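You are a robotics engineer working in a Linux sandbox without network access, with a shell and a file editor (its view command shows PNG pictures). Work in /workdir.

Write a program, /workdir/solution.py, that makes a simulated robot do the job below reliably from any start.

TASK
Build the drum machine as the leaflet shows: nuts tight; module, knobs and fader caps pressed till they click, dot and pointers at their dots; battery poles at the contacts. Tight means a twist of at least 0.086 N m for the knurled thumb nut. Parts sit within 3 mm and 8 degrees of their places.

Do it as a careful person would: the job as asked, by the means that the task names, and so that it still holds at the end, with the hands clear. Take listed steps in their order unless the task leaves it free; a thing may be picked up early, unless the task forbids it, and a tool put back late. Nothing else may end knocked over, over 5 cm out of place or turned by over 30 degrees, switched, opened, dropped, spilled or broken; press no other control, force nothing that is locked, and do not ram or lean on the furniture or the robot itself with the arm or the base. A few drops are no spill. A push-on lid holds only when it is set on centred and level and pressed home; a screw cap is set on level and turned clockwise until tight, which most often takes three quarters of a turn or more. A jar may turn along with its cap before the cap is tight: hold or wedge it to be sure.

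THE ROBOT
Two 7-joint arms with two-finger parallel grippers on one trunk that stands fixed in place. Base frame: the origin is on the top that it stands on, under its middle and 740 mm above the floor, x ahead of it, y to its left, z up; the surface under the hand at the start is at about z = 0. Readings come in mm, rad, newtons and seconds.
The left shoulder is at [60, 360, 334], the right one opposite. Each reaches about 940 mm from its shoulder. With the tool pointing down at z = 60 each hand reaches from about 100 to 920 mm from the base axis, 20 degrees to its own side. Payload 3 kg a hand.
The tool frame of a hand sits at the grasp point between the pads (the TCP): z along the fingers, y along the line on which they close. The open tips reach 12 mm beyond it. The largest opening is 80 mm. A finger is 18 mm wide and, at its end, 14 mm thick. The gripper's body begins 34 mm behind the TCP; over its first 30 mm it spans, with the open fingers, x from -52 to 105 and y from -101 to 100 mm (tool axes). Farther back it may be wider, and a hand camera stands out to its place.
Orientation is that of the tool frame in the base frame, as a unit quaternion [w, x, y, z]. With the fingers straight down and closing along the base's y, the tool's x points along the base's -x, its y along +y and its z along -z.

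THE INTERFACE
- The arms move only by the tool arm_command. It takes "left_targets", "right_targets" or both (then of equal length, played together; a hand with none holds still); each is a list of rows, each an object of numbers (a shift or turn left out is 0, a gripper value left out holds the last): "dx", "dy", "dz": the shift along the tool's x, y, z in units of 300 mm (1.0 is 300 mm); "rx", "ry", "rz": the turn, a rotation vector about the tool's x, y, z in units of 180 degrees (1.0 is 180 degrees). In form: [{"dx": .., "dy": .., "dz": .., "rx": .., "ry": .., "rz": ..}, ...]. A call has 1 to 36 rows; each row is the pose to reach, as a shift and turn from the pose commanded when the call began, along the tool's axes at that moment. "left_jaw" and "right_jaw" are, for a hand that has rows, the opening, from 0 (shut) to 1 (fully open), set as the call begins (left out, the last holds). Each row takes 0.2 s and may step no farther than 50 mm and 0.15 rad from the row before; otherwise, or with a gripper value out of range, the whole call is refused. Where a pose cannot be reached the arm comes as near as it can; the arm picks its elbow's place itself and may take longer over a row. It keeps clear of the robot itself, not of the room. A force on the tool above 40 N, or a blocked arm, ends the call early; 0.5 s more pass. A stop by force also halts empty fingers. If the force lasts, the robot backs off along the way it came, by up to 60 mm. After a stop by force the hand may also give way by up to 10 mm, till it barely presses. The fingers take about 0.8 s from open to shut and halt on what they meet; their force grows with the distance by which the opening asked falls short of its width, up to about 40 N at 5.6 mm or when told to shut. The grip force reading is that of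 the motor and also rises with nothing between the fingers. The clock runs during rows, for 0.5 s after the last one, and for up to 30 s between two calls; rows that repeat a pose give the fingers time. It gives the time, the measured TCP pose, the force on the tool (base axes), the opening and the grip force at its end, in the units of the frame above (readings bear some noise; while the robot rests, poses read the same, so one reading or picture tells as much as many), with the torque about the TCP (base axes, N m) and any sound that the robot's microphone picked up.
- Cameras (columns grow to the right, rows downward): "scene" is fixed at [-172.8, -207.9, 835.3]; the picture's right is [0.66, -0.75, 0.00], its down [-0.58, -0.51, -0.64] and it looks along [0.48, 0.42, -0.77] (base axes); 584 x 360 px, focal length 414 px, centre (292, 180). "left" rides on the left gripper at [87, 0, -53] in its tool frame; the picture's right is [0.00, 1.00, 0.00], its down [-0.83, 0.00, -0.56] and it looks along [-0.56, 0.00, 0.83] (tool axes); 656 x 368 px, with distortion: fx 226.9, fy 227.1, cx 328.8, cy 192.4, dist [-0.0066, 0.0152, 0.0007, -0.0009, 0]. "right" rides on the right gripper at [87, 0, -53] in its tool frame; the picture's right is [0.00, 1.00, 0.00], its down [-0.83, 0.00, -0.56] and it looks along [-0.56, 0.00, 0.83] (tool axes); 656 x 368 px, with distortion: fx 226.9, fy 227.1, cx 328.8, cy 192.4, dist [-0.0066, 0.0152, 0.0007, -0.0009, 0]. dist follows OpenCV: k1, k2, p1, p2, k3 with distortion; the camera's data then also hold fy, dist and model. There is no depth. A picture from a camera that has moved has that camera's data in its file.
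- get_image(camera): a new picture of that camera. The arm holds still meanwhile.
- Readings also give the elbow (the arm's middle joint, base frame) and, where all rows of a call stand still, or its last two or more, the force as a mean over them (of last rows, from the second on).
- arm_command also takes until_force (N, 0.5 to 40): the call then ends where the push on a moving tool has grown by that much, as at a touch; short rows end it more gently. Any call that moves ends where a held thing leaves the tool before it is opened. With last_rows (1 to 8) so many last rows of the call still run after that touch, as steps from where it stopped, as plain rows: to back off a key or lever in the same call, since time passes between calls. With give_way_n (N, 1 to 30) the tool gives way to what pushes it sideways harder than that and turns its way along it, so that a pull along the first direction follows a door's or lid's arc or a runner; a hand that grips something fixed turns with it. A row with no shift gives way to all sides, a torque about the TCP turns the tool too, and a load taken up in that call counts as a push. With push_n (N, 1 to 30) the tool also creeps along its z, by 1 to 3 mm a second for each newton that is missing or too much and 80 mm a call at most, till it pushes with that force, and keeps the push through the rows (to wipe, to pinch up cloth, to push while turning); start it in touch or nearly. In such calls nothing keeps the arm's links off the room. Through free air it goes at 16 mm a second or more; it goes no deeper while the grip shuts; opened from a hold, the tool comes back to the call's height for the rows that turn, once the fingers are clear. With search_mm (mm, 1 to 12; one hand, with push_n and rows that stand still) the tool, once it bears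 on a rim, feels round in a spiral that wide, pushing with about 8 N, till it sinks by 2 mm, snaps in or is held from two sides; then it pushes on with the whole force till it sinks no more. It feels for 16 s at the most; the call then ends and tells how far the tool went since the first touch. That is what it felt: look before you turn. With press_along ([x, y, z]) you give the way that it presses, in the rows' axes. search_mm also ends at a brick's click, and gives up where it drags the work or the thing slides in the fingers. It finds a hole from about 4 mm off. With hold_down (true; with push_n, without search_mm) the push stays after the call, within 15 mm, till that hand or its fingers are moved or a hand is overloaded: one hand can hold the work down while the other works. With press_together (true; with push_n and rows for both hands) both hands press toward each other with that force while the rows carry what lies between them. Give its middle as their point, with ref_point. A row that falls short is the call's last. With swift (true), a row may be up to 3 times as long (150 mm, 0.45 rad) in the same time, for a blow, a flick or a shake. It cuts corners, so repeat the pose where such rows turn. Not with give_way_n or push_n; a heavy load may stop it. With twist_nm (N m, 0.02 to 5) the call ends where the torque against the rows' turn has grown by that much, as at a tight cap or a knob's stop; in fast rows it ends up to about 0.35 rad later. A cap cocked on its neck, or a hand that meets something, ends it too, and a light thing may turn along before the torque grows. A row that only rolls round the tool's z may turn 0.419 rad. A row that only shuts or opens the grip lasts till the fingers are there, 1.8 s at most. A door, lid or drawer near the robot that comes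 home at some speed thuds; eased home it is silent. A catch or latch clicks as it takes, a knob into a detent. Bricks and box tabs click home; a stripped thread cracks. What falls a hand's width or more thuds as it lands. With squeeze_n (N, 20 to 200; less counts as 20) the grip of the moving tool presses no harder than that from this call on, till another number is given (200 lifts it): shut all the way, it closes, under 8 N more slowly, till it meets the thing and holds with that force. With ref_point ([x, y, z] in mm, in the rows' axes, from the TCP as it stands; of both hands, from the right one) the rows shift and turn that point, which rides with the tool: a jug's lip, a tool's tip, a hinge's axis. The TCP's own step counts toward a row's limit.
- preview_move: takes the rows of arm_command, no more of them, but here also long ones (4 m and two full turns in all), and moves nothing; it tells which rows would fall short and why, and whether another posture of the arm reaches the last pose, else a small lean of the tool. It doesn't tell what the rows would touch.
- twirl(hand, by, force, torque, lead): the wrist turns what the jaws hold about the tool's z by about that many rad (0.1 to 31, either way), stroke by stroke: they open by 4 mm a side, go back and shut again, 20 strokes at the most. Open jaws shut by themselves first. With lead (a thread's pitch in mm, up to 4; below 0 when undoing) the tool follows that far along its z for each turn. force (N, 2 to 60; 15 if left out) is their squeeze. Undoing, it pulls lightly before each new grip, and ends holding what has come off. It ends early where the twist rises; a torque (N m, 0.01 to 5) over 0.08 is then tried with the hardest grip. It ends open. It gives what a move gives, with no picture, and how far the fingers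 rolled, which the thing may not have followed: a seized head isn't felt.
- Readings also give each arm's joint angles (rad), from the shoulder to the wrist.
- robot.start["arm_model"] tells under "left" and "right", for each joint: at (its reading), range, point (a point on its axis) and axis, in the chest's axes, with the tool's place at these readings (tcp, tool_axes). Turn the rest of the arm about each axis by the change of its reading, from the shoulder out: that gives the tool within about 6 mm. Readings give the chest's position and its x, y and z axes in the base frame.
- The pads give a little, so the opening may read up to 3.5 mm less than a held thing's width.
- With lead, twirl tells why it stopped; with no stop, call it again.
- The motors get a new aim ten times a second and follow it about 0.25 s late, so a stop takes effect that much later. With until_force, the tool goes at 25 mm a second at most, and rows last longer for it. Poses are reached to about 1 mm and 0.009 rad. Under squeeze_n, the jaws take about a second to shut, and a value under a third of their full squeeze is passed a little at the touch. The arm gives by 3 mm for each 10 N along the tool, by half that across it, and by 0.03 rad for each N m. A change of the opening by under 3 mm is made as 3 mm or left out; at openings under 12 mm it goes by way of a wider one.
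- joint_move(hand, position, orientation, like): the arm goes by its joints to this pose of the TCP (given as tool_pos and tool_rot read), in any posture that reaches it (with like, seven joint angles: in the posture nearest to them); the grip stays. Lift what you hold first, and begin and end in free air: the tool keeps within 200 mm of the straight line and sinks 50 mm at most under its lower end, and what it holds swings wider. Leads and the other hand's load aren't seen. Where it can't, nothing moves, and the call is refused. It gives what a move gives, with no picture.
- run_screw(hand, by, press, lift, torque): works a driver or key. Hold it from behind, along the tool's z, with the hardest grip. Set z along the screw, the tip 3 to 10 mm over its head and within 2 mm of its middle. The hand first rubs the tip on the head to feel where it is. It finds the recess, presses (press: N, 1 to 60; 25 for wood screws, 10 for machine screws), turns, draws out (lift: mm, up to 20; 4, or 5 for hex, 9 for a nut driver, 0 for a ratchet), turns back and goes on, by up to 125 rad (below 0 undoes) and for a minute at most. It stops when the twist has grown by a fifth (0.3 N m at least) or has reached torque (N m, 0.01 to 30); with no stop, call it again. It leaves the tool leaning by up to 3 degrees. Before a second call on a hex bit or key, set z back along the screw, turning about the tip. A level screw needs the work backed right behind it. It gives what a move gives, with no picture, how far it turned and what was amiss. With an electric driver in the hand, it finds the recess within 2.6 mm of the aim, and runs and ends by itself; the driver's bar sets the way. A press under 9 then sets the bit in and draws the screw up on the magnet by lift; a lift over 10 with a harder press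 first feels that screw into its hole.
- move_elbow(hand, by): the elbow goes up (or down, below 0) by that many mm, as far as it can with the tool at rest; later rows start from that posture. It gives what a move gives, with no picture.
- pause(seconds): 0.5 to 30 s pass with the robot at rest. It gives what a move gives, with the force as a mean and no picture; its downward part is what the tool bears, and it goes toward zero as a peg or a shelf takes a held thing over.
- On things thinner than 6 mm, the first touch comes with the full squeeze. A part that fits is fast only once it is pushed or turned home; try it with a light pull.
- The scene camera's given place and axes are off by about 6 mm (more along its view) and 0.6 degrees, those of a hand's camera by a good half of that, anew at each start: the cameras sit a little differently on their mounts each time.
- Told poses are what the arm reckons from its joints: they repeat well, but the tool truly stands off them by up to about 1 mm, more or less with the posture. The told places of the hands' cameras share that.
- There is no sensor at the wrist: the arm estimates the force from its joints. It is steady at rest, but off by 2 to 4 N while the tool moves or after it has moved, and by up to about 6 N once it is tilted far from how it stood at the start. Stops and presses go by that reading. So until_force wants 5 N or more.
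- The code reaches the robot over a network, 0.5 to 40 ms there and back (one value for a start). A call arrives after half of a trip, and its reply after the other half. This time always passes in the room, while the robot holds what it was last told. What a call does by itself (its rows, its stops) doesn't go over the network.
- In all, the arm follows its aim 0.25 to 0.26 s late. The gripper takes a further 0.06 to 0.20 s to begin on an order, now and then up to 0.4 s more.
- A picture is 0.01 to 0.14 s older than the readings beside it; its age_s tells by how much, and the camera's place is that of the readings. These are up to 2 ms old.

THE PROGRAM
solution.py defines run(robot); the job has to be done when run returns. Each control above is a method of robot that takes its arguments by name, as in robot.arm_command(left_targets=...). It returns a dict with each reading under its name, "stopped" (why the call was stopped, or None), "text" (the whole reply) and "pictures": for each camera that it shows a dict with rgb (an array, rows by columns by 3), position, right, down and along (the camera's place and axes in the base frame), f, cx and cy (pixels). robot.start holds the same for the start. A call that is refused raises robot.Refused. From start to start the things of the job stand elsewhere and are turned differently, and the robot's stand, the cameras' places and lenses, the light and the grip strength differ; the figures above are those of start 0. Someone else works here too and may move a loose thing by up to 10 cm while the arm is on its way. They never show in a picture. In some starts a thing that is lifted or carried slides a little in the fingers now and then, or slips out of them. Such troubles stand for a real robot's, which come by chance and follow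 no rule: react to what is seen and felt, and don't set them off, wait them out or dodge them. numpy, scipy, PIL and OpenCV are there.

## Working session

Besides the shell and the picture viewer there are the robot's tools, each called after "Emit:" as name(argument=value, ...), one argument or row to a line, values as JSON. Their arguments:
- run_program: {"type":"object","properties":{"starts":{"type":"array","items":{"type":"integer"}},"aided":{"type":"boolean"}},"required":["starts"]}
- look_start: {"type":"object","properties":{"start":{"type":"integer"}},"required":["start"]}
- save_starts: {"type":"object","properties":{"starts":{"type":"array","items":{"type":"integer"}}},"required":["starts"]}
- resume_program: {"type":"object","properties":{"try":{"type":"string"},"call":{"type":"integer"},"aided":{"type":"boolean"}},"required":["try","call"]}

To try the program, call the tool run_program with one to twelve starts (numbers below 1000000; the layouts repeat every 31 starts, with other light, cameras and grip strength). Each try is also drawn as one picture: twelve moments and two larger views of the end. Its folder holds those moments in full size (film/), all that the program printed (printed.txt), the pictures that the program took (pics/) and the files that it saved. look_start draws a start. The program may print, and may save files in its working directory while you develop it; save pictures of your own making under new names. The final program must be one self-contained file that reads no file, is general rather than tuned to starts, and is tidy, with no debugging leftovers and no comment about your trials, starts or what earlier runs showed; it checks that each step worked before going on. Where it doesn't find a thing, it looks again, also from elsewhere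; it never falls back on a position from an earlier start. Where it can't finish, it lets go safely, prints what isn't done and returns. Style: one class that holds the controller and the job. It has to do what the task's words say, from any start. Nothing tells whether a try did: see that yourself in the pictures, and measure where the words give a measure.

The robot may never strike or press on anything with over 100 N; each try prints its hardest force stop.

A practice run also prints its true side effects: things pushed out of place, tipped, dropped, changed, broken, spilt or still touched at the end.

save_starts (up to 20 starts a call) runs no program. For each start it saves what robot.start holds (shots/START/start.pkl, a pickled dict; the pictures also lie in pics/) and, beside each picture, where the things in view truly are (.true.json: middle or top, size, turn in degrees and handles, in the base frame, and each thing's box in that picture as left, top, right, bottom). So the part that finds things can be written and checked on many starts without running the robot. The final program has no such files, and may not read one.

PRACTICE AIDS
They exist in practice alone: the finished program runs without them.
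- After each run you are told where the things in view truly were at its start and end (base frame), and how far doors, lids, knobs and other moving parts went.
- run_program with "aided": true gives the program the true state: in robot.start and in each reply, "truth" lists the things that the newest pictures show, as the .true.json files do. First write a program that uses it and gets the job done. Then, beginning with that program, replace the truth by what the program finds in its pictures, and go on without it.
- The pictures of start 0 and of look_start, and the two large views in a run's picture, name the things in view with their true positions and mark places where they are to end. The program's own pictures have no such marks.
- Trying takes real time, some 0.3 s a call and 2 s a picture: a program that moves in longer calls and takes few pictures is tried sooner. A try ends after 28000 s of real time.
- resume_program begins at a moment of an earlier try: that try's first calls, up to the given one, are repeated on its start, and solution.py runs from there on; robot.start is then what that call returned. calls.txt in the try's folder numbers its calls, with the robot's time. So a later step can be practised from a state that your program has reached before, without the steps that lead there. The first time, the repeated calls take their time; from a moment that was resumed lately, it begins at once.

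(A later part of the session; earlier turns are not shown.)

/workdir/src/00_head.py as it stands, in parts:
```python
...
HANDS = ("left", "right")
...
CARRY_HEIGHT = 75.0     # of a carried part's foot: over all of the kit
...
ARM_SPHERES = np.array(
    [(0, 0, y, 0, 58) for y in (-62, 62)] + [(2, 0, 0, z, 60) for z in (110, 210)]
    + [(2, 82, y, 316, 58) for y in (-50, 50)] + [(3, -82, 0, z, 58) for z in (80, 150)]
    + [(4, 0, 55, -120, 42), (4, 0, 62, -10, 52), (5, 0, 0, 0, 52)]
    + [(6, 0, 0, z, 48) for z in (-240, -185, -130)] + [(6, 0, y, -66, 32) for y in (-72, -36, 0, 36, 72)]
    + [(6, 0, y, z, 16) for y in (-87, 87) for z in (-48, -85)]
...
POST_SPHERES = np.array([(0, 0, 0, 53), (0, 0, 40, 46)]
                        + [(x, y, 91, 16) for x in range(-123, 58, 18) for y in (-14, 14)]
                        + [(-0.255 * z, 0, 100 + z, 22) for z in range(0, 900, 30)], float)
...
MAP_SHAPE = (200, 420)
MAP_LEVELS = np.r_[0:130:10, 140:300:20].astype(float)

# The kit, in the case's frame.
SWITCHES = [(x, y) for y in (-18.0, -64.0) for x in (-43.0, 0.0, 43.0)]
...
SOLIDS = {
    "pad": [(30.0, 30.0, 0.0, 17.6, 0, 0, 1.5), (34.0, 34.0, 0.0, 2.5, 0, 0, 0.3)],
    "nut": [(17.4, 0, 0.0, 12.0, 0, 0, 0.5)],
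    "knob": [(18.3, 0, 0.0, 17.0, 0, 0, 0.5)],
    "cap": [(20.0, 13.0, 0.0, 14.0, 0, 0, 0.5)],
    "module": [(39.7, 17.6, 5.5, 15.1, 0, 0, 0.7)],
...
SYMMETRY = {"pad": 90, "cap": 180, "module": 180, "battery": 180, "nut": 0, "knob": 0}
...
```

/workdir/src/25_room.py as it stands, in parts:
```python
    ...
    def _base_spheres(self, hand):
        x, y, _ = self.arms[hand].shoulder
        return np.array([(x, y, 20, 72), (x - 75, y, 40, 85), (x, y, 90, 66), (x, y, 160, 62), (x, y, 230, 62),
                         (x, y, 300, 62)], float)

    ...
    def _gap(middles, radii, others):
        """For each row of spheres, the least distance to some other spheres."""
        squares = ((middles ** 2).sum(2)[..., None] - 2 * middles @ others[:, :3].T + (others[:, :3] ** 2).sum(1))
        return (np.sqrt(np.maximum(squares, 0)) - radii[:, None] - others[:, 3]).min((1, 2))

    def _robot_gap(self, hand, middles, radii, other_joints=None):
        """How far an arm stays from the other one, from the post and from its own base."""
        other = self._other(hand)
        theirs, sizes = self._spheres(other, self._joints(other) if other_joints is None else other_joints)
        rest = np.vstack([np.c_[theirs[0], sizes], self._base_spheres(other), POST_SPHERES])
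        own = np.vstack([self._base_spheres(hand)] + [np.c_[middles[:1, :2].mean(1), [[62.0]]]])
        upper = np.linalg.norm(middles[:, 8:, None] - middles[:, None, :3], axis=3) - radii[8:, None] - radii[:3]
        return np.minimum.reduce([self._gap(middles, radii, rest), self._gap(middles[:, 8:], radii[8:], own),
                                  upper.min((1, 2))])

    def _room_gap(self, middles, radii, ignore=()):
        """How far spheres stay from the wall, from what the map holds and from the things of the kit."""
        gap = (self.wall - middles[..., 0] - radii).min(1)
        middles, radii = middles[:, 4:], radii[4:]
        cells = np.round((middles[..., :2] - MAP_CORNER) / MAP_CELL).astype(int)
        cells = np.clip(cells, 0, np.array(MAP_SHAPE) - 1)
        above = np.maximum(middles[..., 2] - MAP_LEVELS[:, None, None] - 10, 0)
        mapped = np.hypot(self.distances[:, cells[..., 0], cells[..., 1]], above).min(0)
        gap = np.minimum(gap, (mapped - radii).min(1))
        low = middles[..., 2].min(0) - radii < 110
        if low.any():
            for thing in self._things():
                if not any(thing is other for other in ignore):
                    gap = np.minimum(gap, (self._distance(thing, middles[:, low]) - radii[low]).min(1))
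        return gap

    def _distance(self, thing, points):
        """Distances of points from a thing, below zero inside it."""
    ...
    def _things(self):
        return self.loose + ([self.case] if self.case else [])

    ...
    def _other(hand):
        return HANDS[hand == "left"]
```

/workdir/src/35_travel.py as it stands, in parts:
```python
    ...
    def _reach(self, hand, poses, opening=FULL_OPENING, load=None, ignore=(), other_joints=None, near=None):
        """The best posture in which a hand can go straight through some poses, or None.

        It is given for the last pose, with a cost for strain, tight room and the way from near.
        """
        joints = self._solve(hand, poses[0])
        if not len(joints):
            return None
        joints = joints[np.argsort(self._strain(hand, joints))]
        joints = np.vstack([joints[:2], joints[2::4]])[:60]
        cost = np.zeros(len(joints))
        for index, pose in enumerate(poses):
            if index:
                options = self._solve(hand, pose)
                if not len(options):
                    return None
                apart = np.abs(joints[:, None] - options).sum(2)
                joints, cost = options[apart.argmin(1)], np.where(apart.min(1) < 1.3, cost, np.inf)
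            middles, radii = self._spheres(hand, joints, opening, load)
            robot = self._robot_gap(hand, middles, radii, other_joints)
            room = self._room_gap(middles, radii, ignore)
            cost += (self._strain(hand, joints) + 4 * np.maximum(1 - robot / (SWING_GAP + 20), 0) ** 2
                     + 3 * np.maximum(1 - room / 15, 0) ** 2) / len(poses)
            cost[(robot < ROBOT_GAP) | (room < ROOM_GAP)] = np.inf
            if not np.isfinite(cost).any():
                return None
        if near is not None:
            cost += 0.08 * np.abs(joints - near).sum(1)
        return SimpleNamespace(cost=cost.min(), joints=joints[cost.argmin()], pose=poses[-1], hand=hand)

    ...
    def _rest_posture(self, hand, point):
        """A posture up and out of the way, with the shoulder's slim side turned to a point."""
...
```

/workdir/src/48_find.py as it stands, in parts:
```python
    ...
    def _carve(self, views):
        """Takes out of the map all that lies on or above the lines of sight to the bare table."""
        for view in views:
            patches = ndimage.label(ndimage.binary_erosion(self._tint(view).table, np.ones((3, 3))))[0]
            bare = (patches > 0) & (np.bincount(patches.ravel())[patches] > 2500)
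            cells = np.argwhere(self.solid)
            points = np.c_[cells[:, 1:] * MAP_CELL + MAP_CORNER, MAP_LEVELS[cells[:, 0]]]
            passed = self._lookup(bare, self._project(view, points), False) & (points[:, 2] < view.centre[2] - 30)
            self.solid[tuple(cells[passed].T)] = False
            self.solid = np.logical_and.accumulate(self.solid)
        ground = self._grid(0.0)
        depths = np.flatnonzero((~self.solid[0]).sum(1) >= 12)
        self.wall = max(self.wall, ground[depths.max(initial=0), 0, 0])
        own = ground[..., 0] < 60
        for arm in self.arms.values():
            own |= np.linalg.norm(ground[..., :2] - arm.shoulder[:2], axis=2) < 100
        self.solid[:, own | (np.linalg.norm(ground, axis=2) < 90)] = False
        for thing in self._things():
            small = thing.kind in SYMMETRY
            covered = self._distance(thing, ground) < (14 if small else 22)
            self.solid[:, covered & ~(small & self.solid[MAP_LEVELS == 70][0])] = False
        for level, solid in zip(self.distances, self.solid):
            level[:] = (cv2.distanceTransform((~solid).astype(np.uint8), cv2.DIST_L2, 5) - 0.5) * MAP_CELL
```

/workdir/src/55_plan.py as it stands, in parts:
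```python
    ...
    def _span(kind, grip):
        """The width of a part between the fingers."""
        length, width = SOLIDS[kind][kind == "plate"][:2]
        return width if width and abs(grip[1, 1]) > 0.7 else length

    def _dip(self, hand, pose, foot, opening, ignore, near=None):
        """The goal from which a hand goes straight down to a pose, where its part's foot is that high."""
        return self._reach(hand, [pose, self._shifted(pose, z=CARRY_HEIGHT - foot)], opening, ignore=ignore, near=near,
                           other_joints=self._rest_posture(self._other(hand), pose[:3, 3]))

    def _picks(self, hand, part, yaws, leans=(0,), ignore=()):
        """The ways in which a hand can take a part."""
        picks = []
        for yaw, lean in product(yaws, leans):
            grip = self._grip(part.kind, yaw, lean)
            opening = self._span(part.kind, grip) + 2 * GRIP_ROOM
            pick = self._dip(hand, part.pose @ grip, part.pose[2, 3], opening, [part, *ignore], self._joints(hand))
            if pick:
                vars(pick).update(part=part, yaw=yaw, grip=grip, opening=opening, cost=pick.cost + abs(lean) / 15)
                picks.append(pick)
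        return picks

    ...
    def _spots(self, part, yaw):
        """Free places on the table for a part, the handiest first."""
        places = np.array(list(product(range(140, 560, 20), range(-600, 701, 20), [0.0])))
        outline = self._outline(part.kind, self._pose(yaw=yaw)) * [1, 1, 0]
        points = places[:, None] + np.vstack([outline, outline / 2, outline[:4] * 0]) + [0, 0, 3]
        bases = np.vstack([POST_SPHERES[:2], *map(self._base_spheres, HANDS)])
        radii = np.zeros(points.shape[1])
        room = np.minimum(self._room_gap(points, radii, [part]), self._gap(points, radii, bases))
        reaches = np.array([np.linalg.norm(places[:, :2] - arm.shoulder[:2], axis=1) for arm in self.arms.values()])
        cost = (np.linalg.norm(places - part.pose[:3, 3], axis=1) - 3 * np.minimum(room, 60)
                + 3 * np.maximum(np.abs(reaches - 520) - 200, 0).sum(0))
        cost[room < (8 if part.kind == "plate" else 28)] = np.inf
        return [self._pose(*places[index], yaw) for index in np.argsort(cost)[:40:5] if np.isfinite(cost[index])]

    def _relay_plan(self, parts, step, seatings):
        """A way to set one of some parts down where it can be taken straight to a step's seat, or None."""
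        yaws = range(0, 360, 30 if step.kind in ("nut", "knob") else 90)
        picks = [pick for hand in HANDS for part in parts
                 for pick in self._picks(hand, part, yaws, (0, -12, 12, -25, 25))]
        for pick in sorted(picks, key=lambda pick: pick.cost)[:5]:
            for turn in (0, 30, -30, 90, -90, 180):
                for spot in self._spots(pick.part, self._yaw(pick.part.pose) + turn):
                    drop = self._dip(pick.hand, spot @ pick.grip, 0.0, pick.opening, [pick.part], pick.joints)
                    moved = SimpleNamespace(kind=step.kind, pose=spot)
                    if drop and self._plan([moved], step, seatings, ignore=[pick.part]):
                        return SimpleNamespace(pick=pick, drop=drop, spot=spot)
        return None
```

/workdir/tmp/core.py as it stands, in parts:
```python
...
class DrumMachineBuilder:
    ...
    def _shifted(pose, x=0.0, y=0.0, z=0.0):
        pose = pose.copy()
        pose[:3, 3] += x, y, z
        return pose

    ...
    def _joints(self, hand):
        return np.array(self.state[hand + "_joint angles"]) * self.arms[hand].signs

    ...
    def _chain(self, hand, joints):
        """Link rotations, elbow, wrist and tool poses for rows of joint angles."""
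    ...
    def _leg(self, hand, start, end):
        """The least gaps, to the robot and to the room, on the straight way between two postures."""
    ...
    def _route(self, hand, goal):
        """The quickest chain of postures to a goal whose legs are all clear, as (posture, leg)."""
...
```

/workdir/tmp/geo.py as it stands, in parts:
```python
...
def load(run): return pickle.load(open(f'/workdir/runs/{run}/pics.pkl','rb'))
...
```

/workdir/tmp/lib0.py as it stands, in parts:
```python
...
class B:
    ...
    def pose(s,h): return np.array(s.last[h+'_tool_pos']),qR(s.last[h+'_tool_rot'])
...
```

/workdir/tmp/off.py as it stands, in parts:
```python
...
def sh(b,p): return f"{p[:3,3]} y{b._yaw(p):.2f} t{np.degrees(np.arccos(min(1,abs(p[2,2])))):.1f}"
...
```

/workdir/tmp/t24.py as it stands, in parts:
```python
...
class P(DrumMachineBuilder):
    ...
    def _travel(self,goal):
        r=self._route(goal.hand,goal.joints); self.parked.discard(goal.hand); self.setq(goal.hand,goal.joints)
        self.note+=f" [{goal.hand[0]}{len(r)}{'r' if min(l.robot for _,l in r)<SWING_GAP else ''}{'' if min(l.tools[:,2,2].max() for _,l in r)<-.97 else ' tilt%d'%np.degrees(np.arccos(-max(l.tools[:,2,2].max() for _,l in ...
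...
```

```bash
cd /workdir && python3 - <<'EOF'
p='src/48_find.py'; s=open(p).read()
a=s.index("        for thing in self._things():\n            small")
b=s.index("        for level, solid in zip(self.distances")
s=s[:a]+'''        for thing in self._things():
            distance = self._distance(thing, ground)
            covered = distance < (14 if thing.kind in SYMMETRY else 22)
            if self.solid[MAP_LEVELS == 30, covered].sum() > (self._distance(thing, ground + [0, 0, 8]) < 3).sum():
                covered &= ~self.solid[MAP_LEVELS == 70][0]
            self.solid[:, covered] = False
        self._slope_leaflets(ground[..., 0])
'''+s[b:]+'''
    def _slope_leaflets(self, depth):
        """Cuts the map back to the leaning faces of the leaflets, known by their long, straight feet."""
        before_wall = self.solid[0, depth[:, 0] < self.wall - 45]
        fronts = depth[np.maximum(len(before_wall) - np.logical_and.accumulate(before_wall[::-1]).sum(0), 0), 0]
        places, counts = np.unique(fronts[(fronts > 300) & (fronts < self.wall - 100)], return_counts=True)
        if counts.max(initial=0) > 20:
            foot = places[counts.argmax()]
            along = ndimage.binary_closing(np.abs(fronts - foot) <= 15, np.ones(12))
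            along = ndimage.binary_opening(along, np.ones(30))
            face = (depth - foot + 5) / np.tan(np.radians(LEAFLET_LEAN))
            self.solid[(MAP_LEVELS[:, None, None] > np.maximum(face - 5, 0)) & (depth > foot - 16) & along] = False
'''
s=s.replace("self.solid[MAP_LEVELS == 30, covered].sum()","self.solid[MAP_LEVELS == 30][0][covered].sum()")
s=s.replace('''            distance = self._distance(thing, ground)
            covered = distance < (14 if thing.kind in SYMMETRY else 22)
            if self.solid''','''            small = thing.kind in SYMMETRY
            covered = self._distance(thing, ground) < (14 if small else 22)
            if small and self.solid''')
open(p,'w').write(s)
p='src/00_head.py'; s=open(p).read()
s=s.replace('''MAP_LEVELS = np.r_[0:130:10, 140:300:20].astype(float)
''','''MAP_LEVELS = np.r_[0:130:10, 140:300:20].astype(float)
LEAFLET_LEAN = 27.0
''')
open(p,'w').write(s)
p='src/25_room.py'; s=open(p).read()
s=s.replace('''        return np.array([(x, y, 20, 72), (x - 75, y, 40, 85), (x, y, 90, 66), (x, y, 160, 62), (x, y, 230, 62),
                         (x, y, 300, 62)], float)''','''        return np.array([(x - 75, y, 40, 85), (x, y, 20, 76), (x, y, 75, 81), (x, y, 130, 79), (x, y, 180, 68),
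                         (x, y, 240, 62), (x, y, 300, 62)], float)''')
s=s.replace('''        """How far an arm stays from the other one, from the post and from its own base."""''','''        """How far an arm stays from the other one and from its own base."""''')
s=s.replace("self._base_spheres(other), POST_SPHERES])","self._base_spheres(other)])")
s=s.replace('''        """How far spheres stay from the wall, from what the map holds and from the things of the kit."""
        gap = (self.wall - middles[..., 0] - radii).min(1)
''','''        """How far spheres stay from the wall, the post, what the map holds and the things of the kit."""
        gap = np.minimum((self.wall - middles[..., 0] - radii).min(1), self._gap(middles, radii, POST_SPHERES))
''')
open(p,'w').write(s)
p='src/35_travel.py'; s=open(p).read()
s=s.replace('''            room = self._room_gap(middles, radii, ignore)
            cost +=''','''            floor = (middles[..., 2] - radii)[:, :len(ARM_SPHERES)].min(1)
            room = np.minimum(self._room_gap(middles, radii, ignore), floor - 2)
            cost +=''')
open(p,'w').write(s)
p='src/55_plan.py'; s=open(p).read()
s=s.replace('''        """The goal from which a hand goes straight down to a pose, where its part's foot is that high."""
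        return self._reach(hand, [pose, self._shifted(pose, z=CARRY_HEIGHT - foot)], opening, ignore=ignore, near=near,
                           other_joints=self._rest_posture(self._other(hand), pose[:3, 3]))
''','''        """The goal from which a hand goes straight down to a pose, where its part's foot is that high."""
        poses = [self._raised(pose, share * (CARRY_HEIGHT - foot)) for share in (0.0, 0.5, 1.0)]
        return self._reach(hand, poses, opening, ignore=ignore, near=near,
                           other_joints=self._rest_posture(self._other(hand), pose[:3, 3]))

    def _raised(self, pose, height):
        """A tool pose drawn up by some height, and back a little if the tool leans."""
        return self._shifted(pose, *(-height * pose[:2, 2]), height)
''')
s=s.replace('''        yaws = range(0, 360, 30 if step.kind in ("nut", "knob") else 90)
        picks = [pick for hand in HANDS for part in parts
                 for pick in self._picks(hand, part, yaws, (0, -12, 12, -25, 25))]
''','''        yaws = range(0, 360, 30 if step.kind in ("nut", "knob", "pad") else 90)
        picks = [pick for hand in HANDS for part in parts
                 for pick in self._picks(hand, part, yaws, (0, -15, 15, -28, 30, 48))]
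''')
s=s.replace('''        length, width = SOLIDS[kind][kind == "plate"][:2]
        return width if width and abs(grip[1, 1]) > 0.7 else length
''','''        length, width = SOLIDS[kind][kind == "plate"][:2]
        return np.abs(grip[:2, 1]) @ [length, width] if width else length
''')
s=s.replace("cost=pick.cost + abs(lean) / 15)","cost=pick.cost + abs(lean) / 15 + askew)")
s=s.replace('''            if pick:
                vars(pick)''','''            if pick:
                askew = 2.0 * bool(SYMMETRY.get(part.kind) and yaw % 90)
                vars(pick)''')
s=s.replace('''        bases = np.vstack([POST_SPHERES[:2], *map(self._base_spheres, HANDS)])''','''        bases = np.vstack([self._base_spheres(hand) for hand in HANDS])''')
open(p,'w').write(s)
EOF
./build.sh; cd tmp; cat >> off.py <<'EOF'
import os
_world=world
def world(s,fresh=False):
    b,V=_world(s); f=f'/workdir/tmp/map{s}.pkl'
    if fresh or not os.path.exists(f):
        b.solid[:]=True; b._carve(V[:-4]); pickle.dump((np.packbits(b.solid),b.distances.astype(np.float16)),open(f,'wb'))
    so,d=pickle.load(open(f,'rb')); b.solid=np.unpackbits(so)[:b.solid.size].reshape(b.solid.shape)>0; b.distances=d.astype(np.float32)
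    return b,V
EOF
sed -i 's/np.int64//' t24.py; cat > all.sh <<'EOF'
#!/bin/bash
cd /workdir/tmp; export OPENBLAS_NUM_THREADS=1
a=(); b=(); k=0; for s in "$@"; do if ((k++ % 2)); then b+=($s); else a+=($s); fi; done
(python3 t24.py 0 ${a[@]} > o1.txt 2>&1 & python3 t24.py 0 ${b[@]} > o2.txt 2>&1; wait)
cat o1.txt o2.txt | sed 's/np.int64//g; s/ t0.0//g; s/  */ /g; s/\.[0-9]* /. /g; s/ -\?0\. \?\]/]/g; s/grip \[[^]]*\]/grip/; s/\. / /g' | cut -c1-200
EOF
chmod +x all.sh; ./all.sh $(seq 0 15)
```

```text
1174 solution.py
 0 battery orange RELAY left [464 356.] y-48 grip y-90 -> [220 100.] y-48 [l1] [l1] [l2] [r2] [l1] [r1] right cost 2 pick [220 100.] q5 -0.0->0.0
 0 pad red TROUBLE no seating
 0 pad blue RELAY right [477 -61.] y24 grip y-0 t15 -> [460 -40.] y24 [r1 tilt14] [r1 tilt15] [r2] [r1r] right cost 2 pick [460 -40.] q5 -0.0->-0.0
 0 pad yellow TROUBLE the left hand has no clear way
 0 plate cream [r3r] [l2] [l4] left cost 7 pick [223 587.] q5 2.4->1.1
 0 nut yellow [r1 tilt31] [l1] [r2r] right cost 13 pick [ 181 -123.] q5 2.4->-0 stroke ((55), (50))
 0 knob black [l1r] TROUBLE the right hand has no clear way
0 lrrrr!r!llrrr!rrlrr case [319 280.] y-90 cpu 11
 2 pad red TROUBLE no seating
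 2 pad yellow TROUBLE the left hand has no clear way
 2 plate cream [r3r] [l2] [l1r] left cost 6 pick [141 624.] q5 2.4->2.6
 2 nut yellow RELAY right [595 22.] y-0 grip y60 t15 -> [520 20.] y-0 [r2] [r1 tilt15] [r1 tilt14] [l1] [r2r] right cost 9 pick [520 20.] q5 -0.0->-1 stroke ((30), (80))
 2 knob teal RELAY left [268 -90.] y-139 grip y60 t15 -> [260 -40.] y-139 [r3] [l2] [l1 tilt15] [l1 tilt14] [l1] left cost 0 pick [260 -40.] q5 -0.0->-0.0
2 lrrrr!r!llrrrrrrlrr case [319 285.] y-90 cpu 10
 4 battery orange RELAY left [439 7.] y-102 grip y90 -> [440 180.] y-102 [l1] [l1] [l1] [l1] left cost 1 pick [440 180.] q5 -0.0->-0.0
 4 pad blue [r1] [l1r] [l2r] left cost 6 pick [ 212 -262.] q5 0.0->2.6
 4 pad yellow [r1] [l2] [l2] left cost 5 pick [ 333 -275.] q5 0.0->-2.5
4 llllllllrrrllllllll case [269 87.] y-171 cpu 9
 6 battery orange [r2] [l2] [l2] left cost 5 pick [567 396.] q5 0.0->2.5
 6 pad red RELAY left [ 324 -262.] y54 grip y-120 -> [ 460 -240.] y54 [r1] [l1] [l1] [l1] [r1] [l1] left cost 1 pick [ 460 -240.] q5 -0.0->0.0
 6 pad blue RELAY right [ 176 -301.] y18 grip y60 t48 -> [ 380 -260.] y18 [l2] [r2] [r1 tilt48] [r1 tilt48] [l1] [r1] right cost 1 pick [ 380 -260.] q5 0.0->-0.0
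 6 plate cream [l1 tilt18] [l4] left cost 7 pick [344 422.] q5 2.5->1.1
 6 knob black TROUBLE no part
6 rlllllrllrrrlrr!rrr case [230 91.] y4 cpu 12
 8 pad red RELAY left [ 451 -111.] y54 grip y-90 t15 -> [ 460 -120.] y54 [r1] [l1 tilt14] [l1 tilt15] [l1 tilt15] [r1] [l1] left cost 1 pick [ 460 -120.] q5 0.0->-0.0
 8 pad red RELAY right [ 156 -498.] y60 grip y-60 t15 -> [160 -40.] y60 [l3] TROUBLE the right hand has no clear way
 8 pad blue RELAY left [ 201 -311.] y42 grip y180 t15 -> [140 -20.] y42 [r1] [l3] [r1] [l1 tilt21] [l1 tilt15] [r1] [l1] left cost 1 pick [140 -20.] q5 0.0->0.1
 8 pad yellow [l2] [r2] [r1] right cost 4 pick [ 395 -404.] q5 -0.0->1.1
 8 knob black RELAY right [ 360 -244.] y-159 grip y-90 -> [ 380 -280.] y-159 [r1] [r1] [r1] [r1] right cost 0 pick [ 380 -280.] q5 0.0->0.0
 8 knob teal RELAY right [ 419 -462.] y-166 grip y90 -> [ 380 -280.] y-166 [r1] [r1] [r1] [r1] right cost 0 pick [ 380 -280.] q5 -0.0->-0.0
8 lllll!lrrrllrrrrrrr case [312 -88.] y-90 cpu 13
 10 battery orange [l2] [l2] left cost 3 pick [525 606.] q5 0.0->-2.7
 10 pad yellow TROUBLE the left hand has no clear way
 10 pad red TROUBLE no seating
 10 pad yellow TROUBLE the left hand has no clear way
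 10 plate cream [r3r] [l2] [l1r] left cost 7 pick [221 545.] q5 2.9->2.6
 10 nut yellow RELAY right [453 -86.] y-0 grip y-120 t15 -> [440 -60.] y-0 [r1 tilt15] [r1 tilt15] [r1 tilt15] [l1] TROUBLE the right hand has no clear way
 10 knob black TROUBLE no relay [array([ 410.25, -710.93])]
 10 cap orange RELAY right [450 268.] y114 grip y-90 t15 -> [460 260.] y114 [l1r] [r1 tilt14] [r1 tilt15] [r1 tilt15] [l1] [r1] right cost 1 pick [460 260.] q5 0.0->0.0
10 llr!r!r!llrr!rr!rrr case [319 284.] y-89 cpu 10
 12 module purple RELAY left [478 481.] y84 grip y-90 -> [340 40.] y84 [l2] [l1] [l1] [l1] left cost 2 pick [340 40.] q5 0.0->0.0
 12 battery orange [l1] [l2r] left cost 4 pick [398 452.] q5 -0.0->-2.5
 12 pad blue RELAY left [365 -80.] y6 grip y-90 t15 -> [320 -40.] y6 [r1] [l1 tilt24] [l1 tilt15] [l1 tilt14] [l2] left cost 3 pick [320 -40.] q5 0.0->2.5
 12 pad red RELAY right [172 255.] y30 grip y120 -> [180 -20.] y30 [l1] [r1r] TROUBLE the left hand has no clear way
 12 pad blue RELAY left [ 79 -18.] y60 grip y-90 t48 -> [140 0.] y60 [r3r] [l2] [l1 tilt48] [l2] [r2] [l1] [r1r] right cost 3 pick [140.] q5 0.0->0.0
 12 pad yellow TROUBLE the left hand has no clear way
 12 plate cream [r3r] [l2] [l2r] left cost 6 pick [246 573.] q5 2.4->2.7
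 12 nut yellow [l1] [r1] [l1] TROUBLE the right hand has no clear way
 12 cap orange RELAY right [391 130.] y60 grip y-0 t15 -> [400 80.] y60 [l1r] [r1 tilt15] [r1 tilt15] [r1 tilt14] [r1] right cost 0 pick [400 80.] q5 -0.0->0.0
12 lllrr!r!llrr!rrrrrr case [322 280.] y-89 cpu 15
 14 pad yellow [r2] [l3r] TROUBLE the right hand has no clear way
 14 nut yellow RELAY left [ 510 -290.] y-0 grip y-90 t15 -> [ 460 -240.] y-0 [r1] [l1 tilt15] [l1 tilt15] [l3] [r2] [l1] [r1] right cost 3 pick [ 460 -240.] q5 0.0->0 stroke ((65), (190))
14 lrrllrr!llllrrrrrrr case [316 106.] y-90 cpu 9
 1 battery orange RELAY left [468 161.] y78 grip y-90 -> [440 300.] y78 [l1] [l1] [l1] [l1] left cost 1 pick [440 300.] q5 -0.0->0.0
 1 plate cream RELAY left [277 418.] y121 grip y-90 t30 -> [380 400.] y121 [r2] [l2] [l1 tilt30] [l1 tilt29] [l2r] left cost 4 pick [355 385.] q5 -2.6->0.0
 1 nut yellow RELAY left [ 112 -217.] y-0 grip y-90 t15 -> [ 180 -120.] y-0 [l1 tilt14] [r1] [l1 tilt15] [l1 tilt14] [l2] left cost 4 pick [ 180 -120.] q5 0.0->2 stroke ((15), (240))
1 lllllllrlllllllllll case [319 84.] y-89 cpu 10
 3 pad red [r1 tilt20] [r2] right cost 4 pick [ 169 -135.] q5 -2.4->0.0
 3 nut yellow [r1] [l1] [l2] left cost 4 pick [ 298 -210.] q5 0.0->2 stroke ((20), (235))
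 3 knob teal RELAY left [ 414 -271.] y-98 grip y30 t15 -> [ 380 -240.] y-98 [r1] [l1 tilt15] [l1 tilt15] [l1 tilt15] [l1] left cost 0 pick [ 380 -240.] q5 0.0->-0.0
3 lrrrrrrllllllllllrr case [316 92.] y-90 cpu 10
 5 battery orange RELAY left [477 199.] y54 grip y-90 -> [440 220.] y54 [l1] [l1] [l1] [l1] left cost 0 pick [440 220.] q5 0.0->-0.0
 5 nut yellow RELAY right [ 535 -362.] y-0 grip y60 t15 -> [ 380 -280.] y-0 [l2] [r2] [r1 tilt15] [r1 tilt15] [r1] right cost 2 pick [ 380 -280.] q5 -0.0->-0 stroke ((215), (40))
 5 knob teal RELAY right [ 484 -331.] y-18 grip y-120 t15 -> [ 420 -260.] y-18 [r2] [r1 tilt15] [r1 tilt15] [r1] right cost 1 pick [ 420 -260.] q5 -0.0->-0.0
5 lllllrllrrrlrrrrrrr case [310 31.] y-90 cpu 10
 7 module purple RELAY left [481 316.] y48 grip y-90 -> [ 380 -120.] y48 [l2] [r1] [l1] [l1] [l1] left cost 1 pick [ 380 -120.] q5 -0.0->0.0
 7 pad red [r1 tilt25] [r2] right cost 4 pick [ 244 -170.] q5 2.4->0.0
 7 cap orange TROUBLE no relay [array([483.55, 123.96])]
7 llrrrrrlllllrrrrrr! case [319 166.] y-90 cpu 8
 9 pad yellow [r1 tilt24] [l1] [r2] right cost 4 pick [ 219 -171.] q5 -2.4->-0.0
 9 pad blue [r2r] [l1] [r2r] right cost 4 pick [ 380 -236.] q5 1.2->0.0
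 9 pad yellow [l1] TROUBLE the right hand has no clear way
 9 plate cream [l1] TROUBLE the right hand has no clear way
 9 nut yellow [r2] [l3] TROUBLE the left hand has no clear way
 9 nut yellow RELAY right [ 587 -113.] y-0 grip y60 t15 -> [ 540 -180.] y-0 [l2] [r2] [r1 tilt15] [r2] [r2] right cost 1 pick [ 540 -180.] q5 -0.0->0 stroke ((60), (195))
 9 cap orange RELAY right [ 518 -108.] y126 grip y-90 -> [ 460 -100.] y126 [r1] [r1] [r1] [l1] [r1] right cost 0 pick [ 460 -100.] q5 0.0->0.0
9 llrrrrr!!r!lrrrrrrr case [209 112.] y-147 cpu 11
 11 pad red RELAY right [77 49.] y36 grip y180 t28 -> [ 320 -160.] y36 [l2] [r2] [r1 tilt28] [r1 tilt27] [l1] [r1] right cost 1 pick [ 320 -160.] q5 -0.0->-0.0
 11 pad red RELAY right [ 626 -179.] y18 grip y60 t15 -> [ 540 -180.] y18 [r2] [r1 tilt15] [r1 tilt14] [r1] right cost 0 pick [ 540 -180.] q5 -0.0->0.0
 11 pad yellow RELAY left [ 91 -71.] y84 grip y180 t15 -> [200 -80.] y84 [r2] [l3] [r1r] [l1 tilt15] [l2] [r2] [l1] [r1] right cost 2 pick [200 -80.] q5 0.0->0.0
 11 nut yellow RELAY right [ 536 -324.] y-0 grip y60 t15 -> [ 440 -240.] y-0 [r2] [r1 tilt14] [r2] [l1] [r1] right cost 2 pick [ 440 -240.] q5 0.0->0 stroke ((215), (40))
 11 knob black RELAY left [ 56 -239.] y-45 grip y-60 t28 -> [ 160 -100.] y-45 [r2] [l3] [r1] [l1 tilt28] [l1 tilt28] [l1] left cost 1 pick [ 160 -100.] q5 0.0->0.0
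 11 knob black TROUBLE no relay [array([ 405.28, -832.46])]
11 rrrlrrrrlllrrll!lrr case [312 95.] y-91 cpu 16
 13 pad red RELAY right [126 8.] y-0 grip y150 -> [140 20.] y-0 [l2] [r2] [r1] [r1] [l1] [r1] right cost 0 pick [140 20.] q5 -0.0->-0.0
13 lllllrrlrrrrrrrrrrl case [301 84.] y-93 cpu 9
 15 battery orange RELAY left [455 263.] y138 grip y90 -> [460 300.] y138 [l1] [l1] [l1] [l2] left cost 2 pick [460 300.] q5 0.3->0.0
 15 plate cream [l2] [r3r] [l1r] TROUBLE the right hand has no clear way
15 llrrrrll!rrlrrrrrrr case [306 95.] y-89 cpu 9
```

```bash
cd /workdir/tmp && python3 - <<'EOF'
s=open('t24.py').read()
s=s.replace("        r=self._route(goal.hand,goal.joints);","""        try: r=self._route(goal.hand,goal.joints)
        except self.Trouble:
            h=goal.hand; q=self._joints(h); f=lambda l:f"rob {l.robot:.0f} room {l.room:.0f} tame {l.tame}"
            self.note+=f"\\n      from {sh(self,self._chain(h,q).tool[0])} {q} {f(self._leg(h,q,q))}\\n      to {sh(self,goal.pose)} {goal.joints} {f(self._leg(h,goal.joints,goal.joints))}\\n      direct {f(self._leg(h,q,goal.joints))} other {self._joints(self._other(h))} held {bool(self.held[h])}\\n   "
            raise
       """)
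open('t24.py','w').write(s)
EOF
(python3 t24.py 0 0 8 9 10 > o1.txt 2>&1 & python3 t24.py 0 12 14 15 > o2.txt 2>&1; wait); cat o1.txt o2.txt | grep -B4 "no clear way" | sed 's/ t0.0//g; s/  */ /g' | grep -v TROUBLE | cut -c1-170
```

```text
 0 pad yellow 
 from [296.1 763.31 695.34] y54.37 t6.8 [-0.47 -0.12 1.42 1.1 0. 2.06 0. ] rob 59 room 237 tame True
 to [333.11 798.52 659.69] y54.63 t5.5 [ 1.87 0.12 -0.92 1.1 0. 1.97 0. ] rob 61 room 267 tame True
 direct rob 17 room 236 tame True other [ 1.26 0.67 0.01 1.73 -0.01 0.75 -0.29] held False
--
 0 knob black [l1r]
 from [244.28 372.71 90. ] y179.94 [ 0.79 1.2 0.9 1.17 -0.92 1.17 -1.45] rob 35 room 23 tame True
 to [293.26 98.92 92. ] y67.00 [ 1.1 0.33 0. 2.34 -0. 0.46 -0.07] rob 177 room 63 tame True
 direct rob 1 room -7 tame False other [-0.84 -0.12 1.79 1.1 0. 2.01 0. ] held False
--
 8 pad red RELAY right [ 156.57 -498.22 -0. ] y60.00 grip [ 0.91 -1.57 24.92] y-60.00 t15.0 -> [160. -40. 0.] y60.00 [l3]
 from [ 308.57 -779.61 681.24] y-54.49 t6.8 [ 0.77 -0.12 -1.72 1.1 0. 2.02 0. ] rob 389 room 244 tame True
 to [ 177.79 -498.22 99.92] y-0.00 t15.0 [-0.84 0.16 0.29 2.76 2.74 -0.48 -3.31] rob 43 room 31 tame True
 direct rob 43 room -31 tame False other [ 1.71 0.12 -0.76 1.1 0. 1.95 0. ] held False
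--
 9 pad yellow [l1]
 from [175.68 166.78 98. ] y32.15 [ 1.36 0.37 -0. 2.26 0. 0.51 0.79] rob 44 room 32 tame True
 to [106.32 -90.17 98. ] y132.00 [ 2.36 0.34 -1.15 2.64 -2.39 -0.47 1.37] rob 113 room 55 tame True
 direct rob 44 room -8 tame True other [ 1.67 0.12 -0.72 1.1 0. 1.95 0. ] held False
 9 plate cream [l1]
 from [175.68 166.78 98. ] y32.15 [ 1.36 0.37 -0. 2.26 0. 0.51 0.79] rob 44 room 32 tame True
 to [275.65 397.72 92.5 ] y52.39 [-2.07 -1.16 -2.7 0.91 -0.44 1.14 0.53] rob 25 room 64 tame True
 direct rob -87 room -53 tame False other [ 0.17 -0.12 0.78 1.1 0. 2.13 0. ] held False
 9 nut yellow [r2] [l3]
 from [ 164.63 -200.96 90. ] y-120.00 [-1.38 0.45 -0.01 2.14 0.01 0.55 0.7 ] rob 59 room 52 tame True
 to [ 91.93 127.14 90. ] y92.15 [-2.36 0.23 1.11 2.75 2.52 -0.36 0.86] rob 83 room 20 tame True
 direct rob 59 room -17 tame True other [ 0.99 -0.12 -1.94 1.1 0. 2. 0. ] held True
--
 10 pad yellow 
 from [286.47 743.07 709.63] y54.26 t6.1 [-0.13 -0.12 1.08 1.1 0. 2.1 0. ] rob 57 room 237 tame True
 to [330.21 796.96 661.71] y54.62 t5.7 [ 1.93 0.12 -0.98 1.1 0. 1.97 0. ] rob 48 room 264 tame True
 direct rob 14 room 237 tame True other [ 1.22 0.84 0.02 1.41 -0.02 0.89 -0.33] held False
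--
 10 pad yellow 
 from [292.64 757.31 699.73] y54.33 t6.7 [-0.37 -0.12 1.32 1.1 0. 2.07 0. ] rob 51 room 237 tame True
 to [330.21 796.96 661.71] y54.62 t5.7 [ 1.93 0.12 -0.98 1.1 0. 1.97 0. ] rob 62 room 264 tame True
 direct rob 14 room 236 tame True other [ 1.26 0.68 0.01 1.71 -0.01 0.76 -0.29] held False
--
 10 nut yellow RELAY right [453.88 -86.45 0. ] y-0.00 grip [ 0.91 1.57 16.92] y-120.00 t15.0 -> [440. -60. 0.] y-0.00 [r1 tilt15] [r1 tilt15] [r1 tilt15] [l1]
 from [440. -60. 90.] y-120.00 [ 0.55 0.28 0.11 2.45 -0.07 0.42 -3.47] rob 219 room 19 tame True
 to [244.39 376.82 90. ] y-149.95 [-2.33 -1.2 -2.26 1.15 -0.89 1.17 -1.99] rob 24 room 20 tame True
 direct rob -76 room -59 tame False other [ 0.09 -0.12 0.86 1.1 0. 2.12 0. ] held True
--
 12 pad red RELAY right [172.51 255.33 -0. ] y30.00 grip [ 0. 0. 23.] y120.00 -> [180. -20. 0.] y30.00 [l1] [r1r]
 from [307.44 778.37 682.21] y54.48 t6.8 [-0.75 -0.12 1.7 1.1 0. 2.02 0. ] rob 52 room 243 tame True
 to [332.72 798.32 659.78] y54.63 t5.5 [ 1.88 0.12 -0.93 1.1 0. 1.97 0. ] rob 28 room 266 tame True
 direct rob -14 room 236 tame True other [ 1.39 0.56 0. 1.93 -0. 0.66 -1.23] held False
--
 12 pad yellow 
 from [293.18 758.31 698.99] y54.34 t6.7 [-0.38 -0.12 1.33 1.1 0. 2.07 0. ] rob 55 room 237 tame True
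 to [342.61 802.46 652.86] y54.64 t4.6 [ 1.68 0.12 -0.73 1.1 0. 1.95 0. ] rob 56 room 271 tame True
 direct rob 17 room 236 tame True other [ 1.29 0.67 -0.02 1.73 0.02 0.75 -0.33] held False
--
 12 nut yellow [l1] [r1] [l1]
 from [184.92 77.26 90. ] y180.00 [ 1.29 0.22 0. 2.55 -0. 0.37 -1.85] rob 135 room 69 tame True
 to [245.81 371.63 90. ] y-179.00 [ 0.78 1.2 0.9 1.18 -0.92 1.17 -1.47] rob 29 room 20 tame True
 direct rob -62 room 19 tame False other [ 0.06 -0.12 0.89 1.1 0. 2.12 0. ] held True
--
 14 pad yellow [r2] [l3r]
 from [ 332.28 -798.09 660.41] y-54.63 t5.5 [-1.89 0.12 0.94 1.1 0. 1.97 0. ] rob 82 room 266 tame True
 to [ 326.54 -794.74 664.93] y-54.61 t6.0 [ 1.14 -0.12 -2.09 1.1 0. 1.98 0. ] rob 75 room 260 tame True
 direct rob 9 room 236 tame True other [-1.46 0.4 -0.01 2.2 0.01 0.54 0.72] held False
--
 15 plate cream [l2] [r3r] [l1r]
 from [259.42 393.32 92.5 ] y-96.29 [ 0.93 1.2 0.73 0.99 -0.74 1.18 -3.03] rob 26 room 69 tame True
 to [335.83 95.65 92.5 ] y90.22 [ 1.03 0.37 0. 2.28 -0. 0.49 -0.55] rob 142 room 20 tame True
 direct rob -17 room 5 tame True other [-0.76 -0.12 1.71 1.1 0. 2.02 0. ] held True
```

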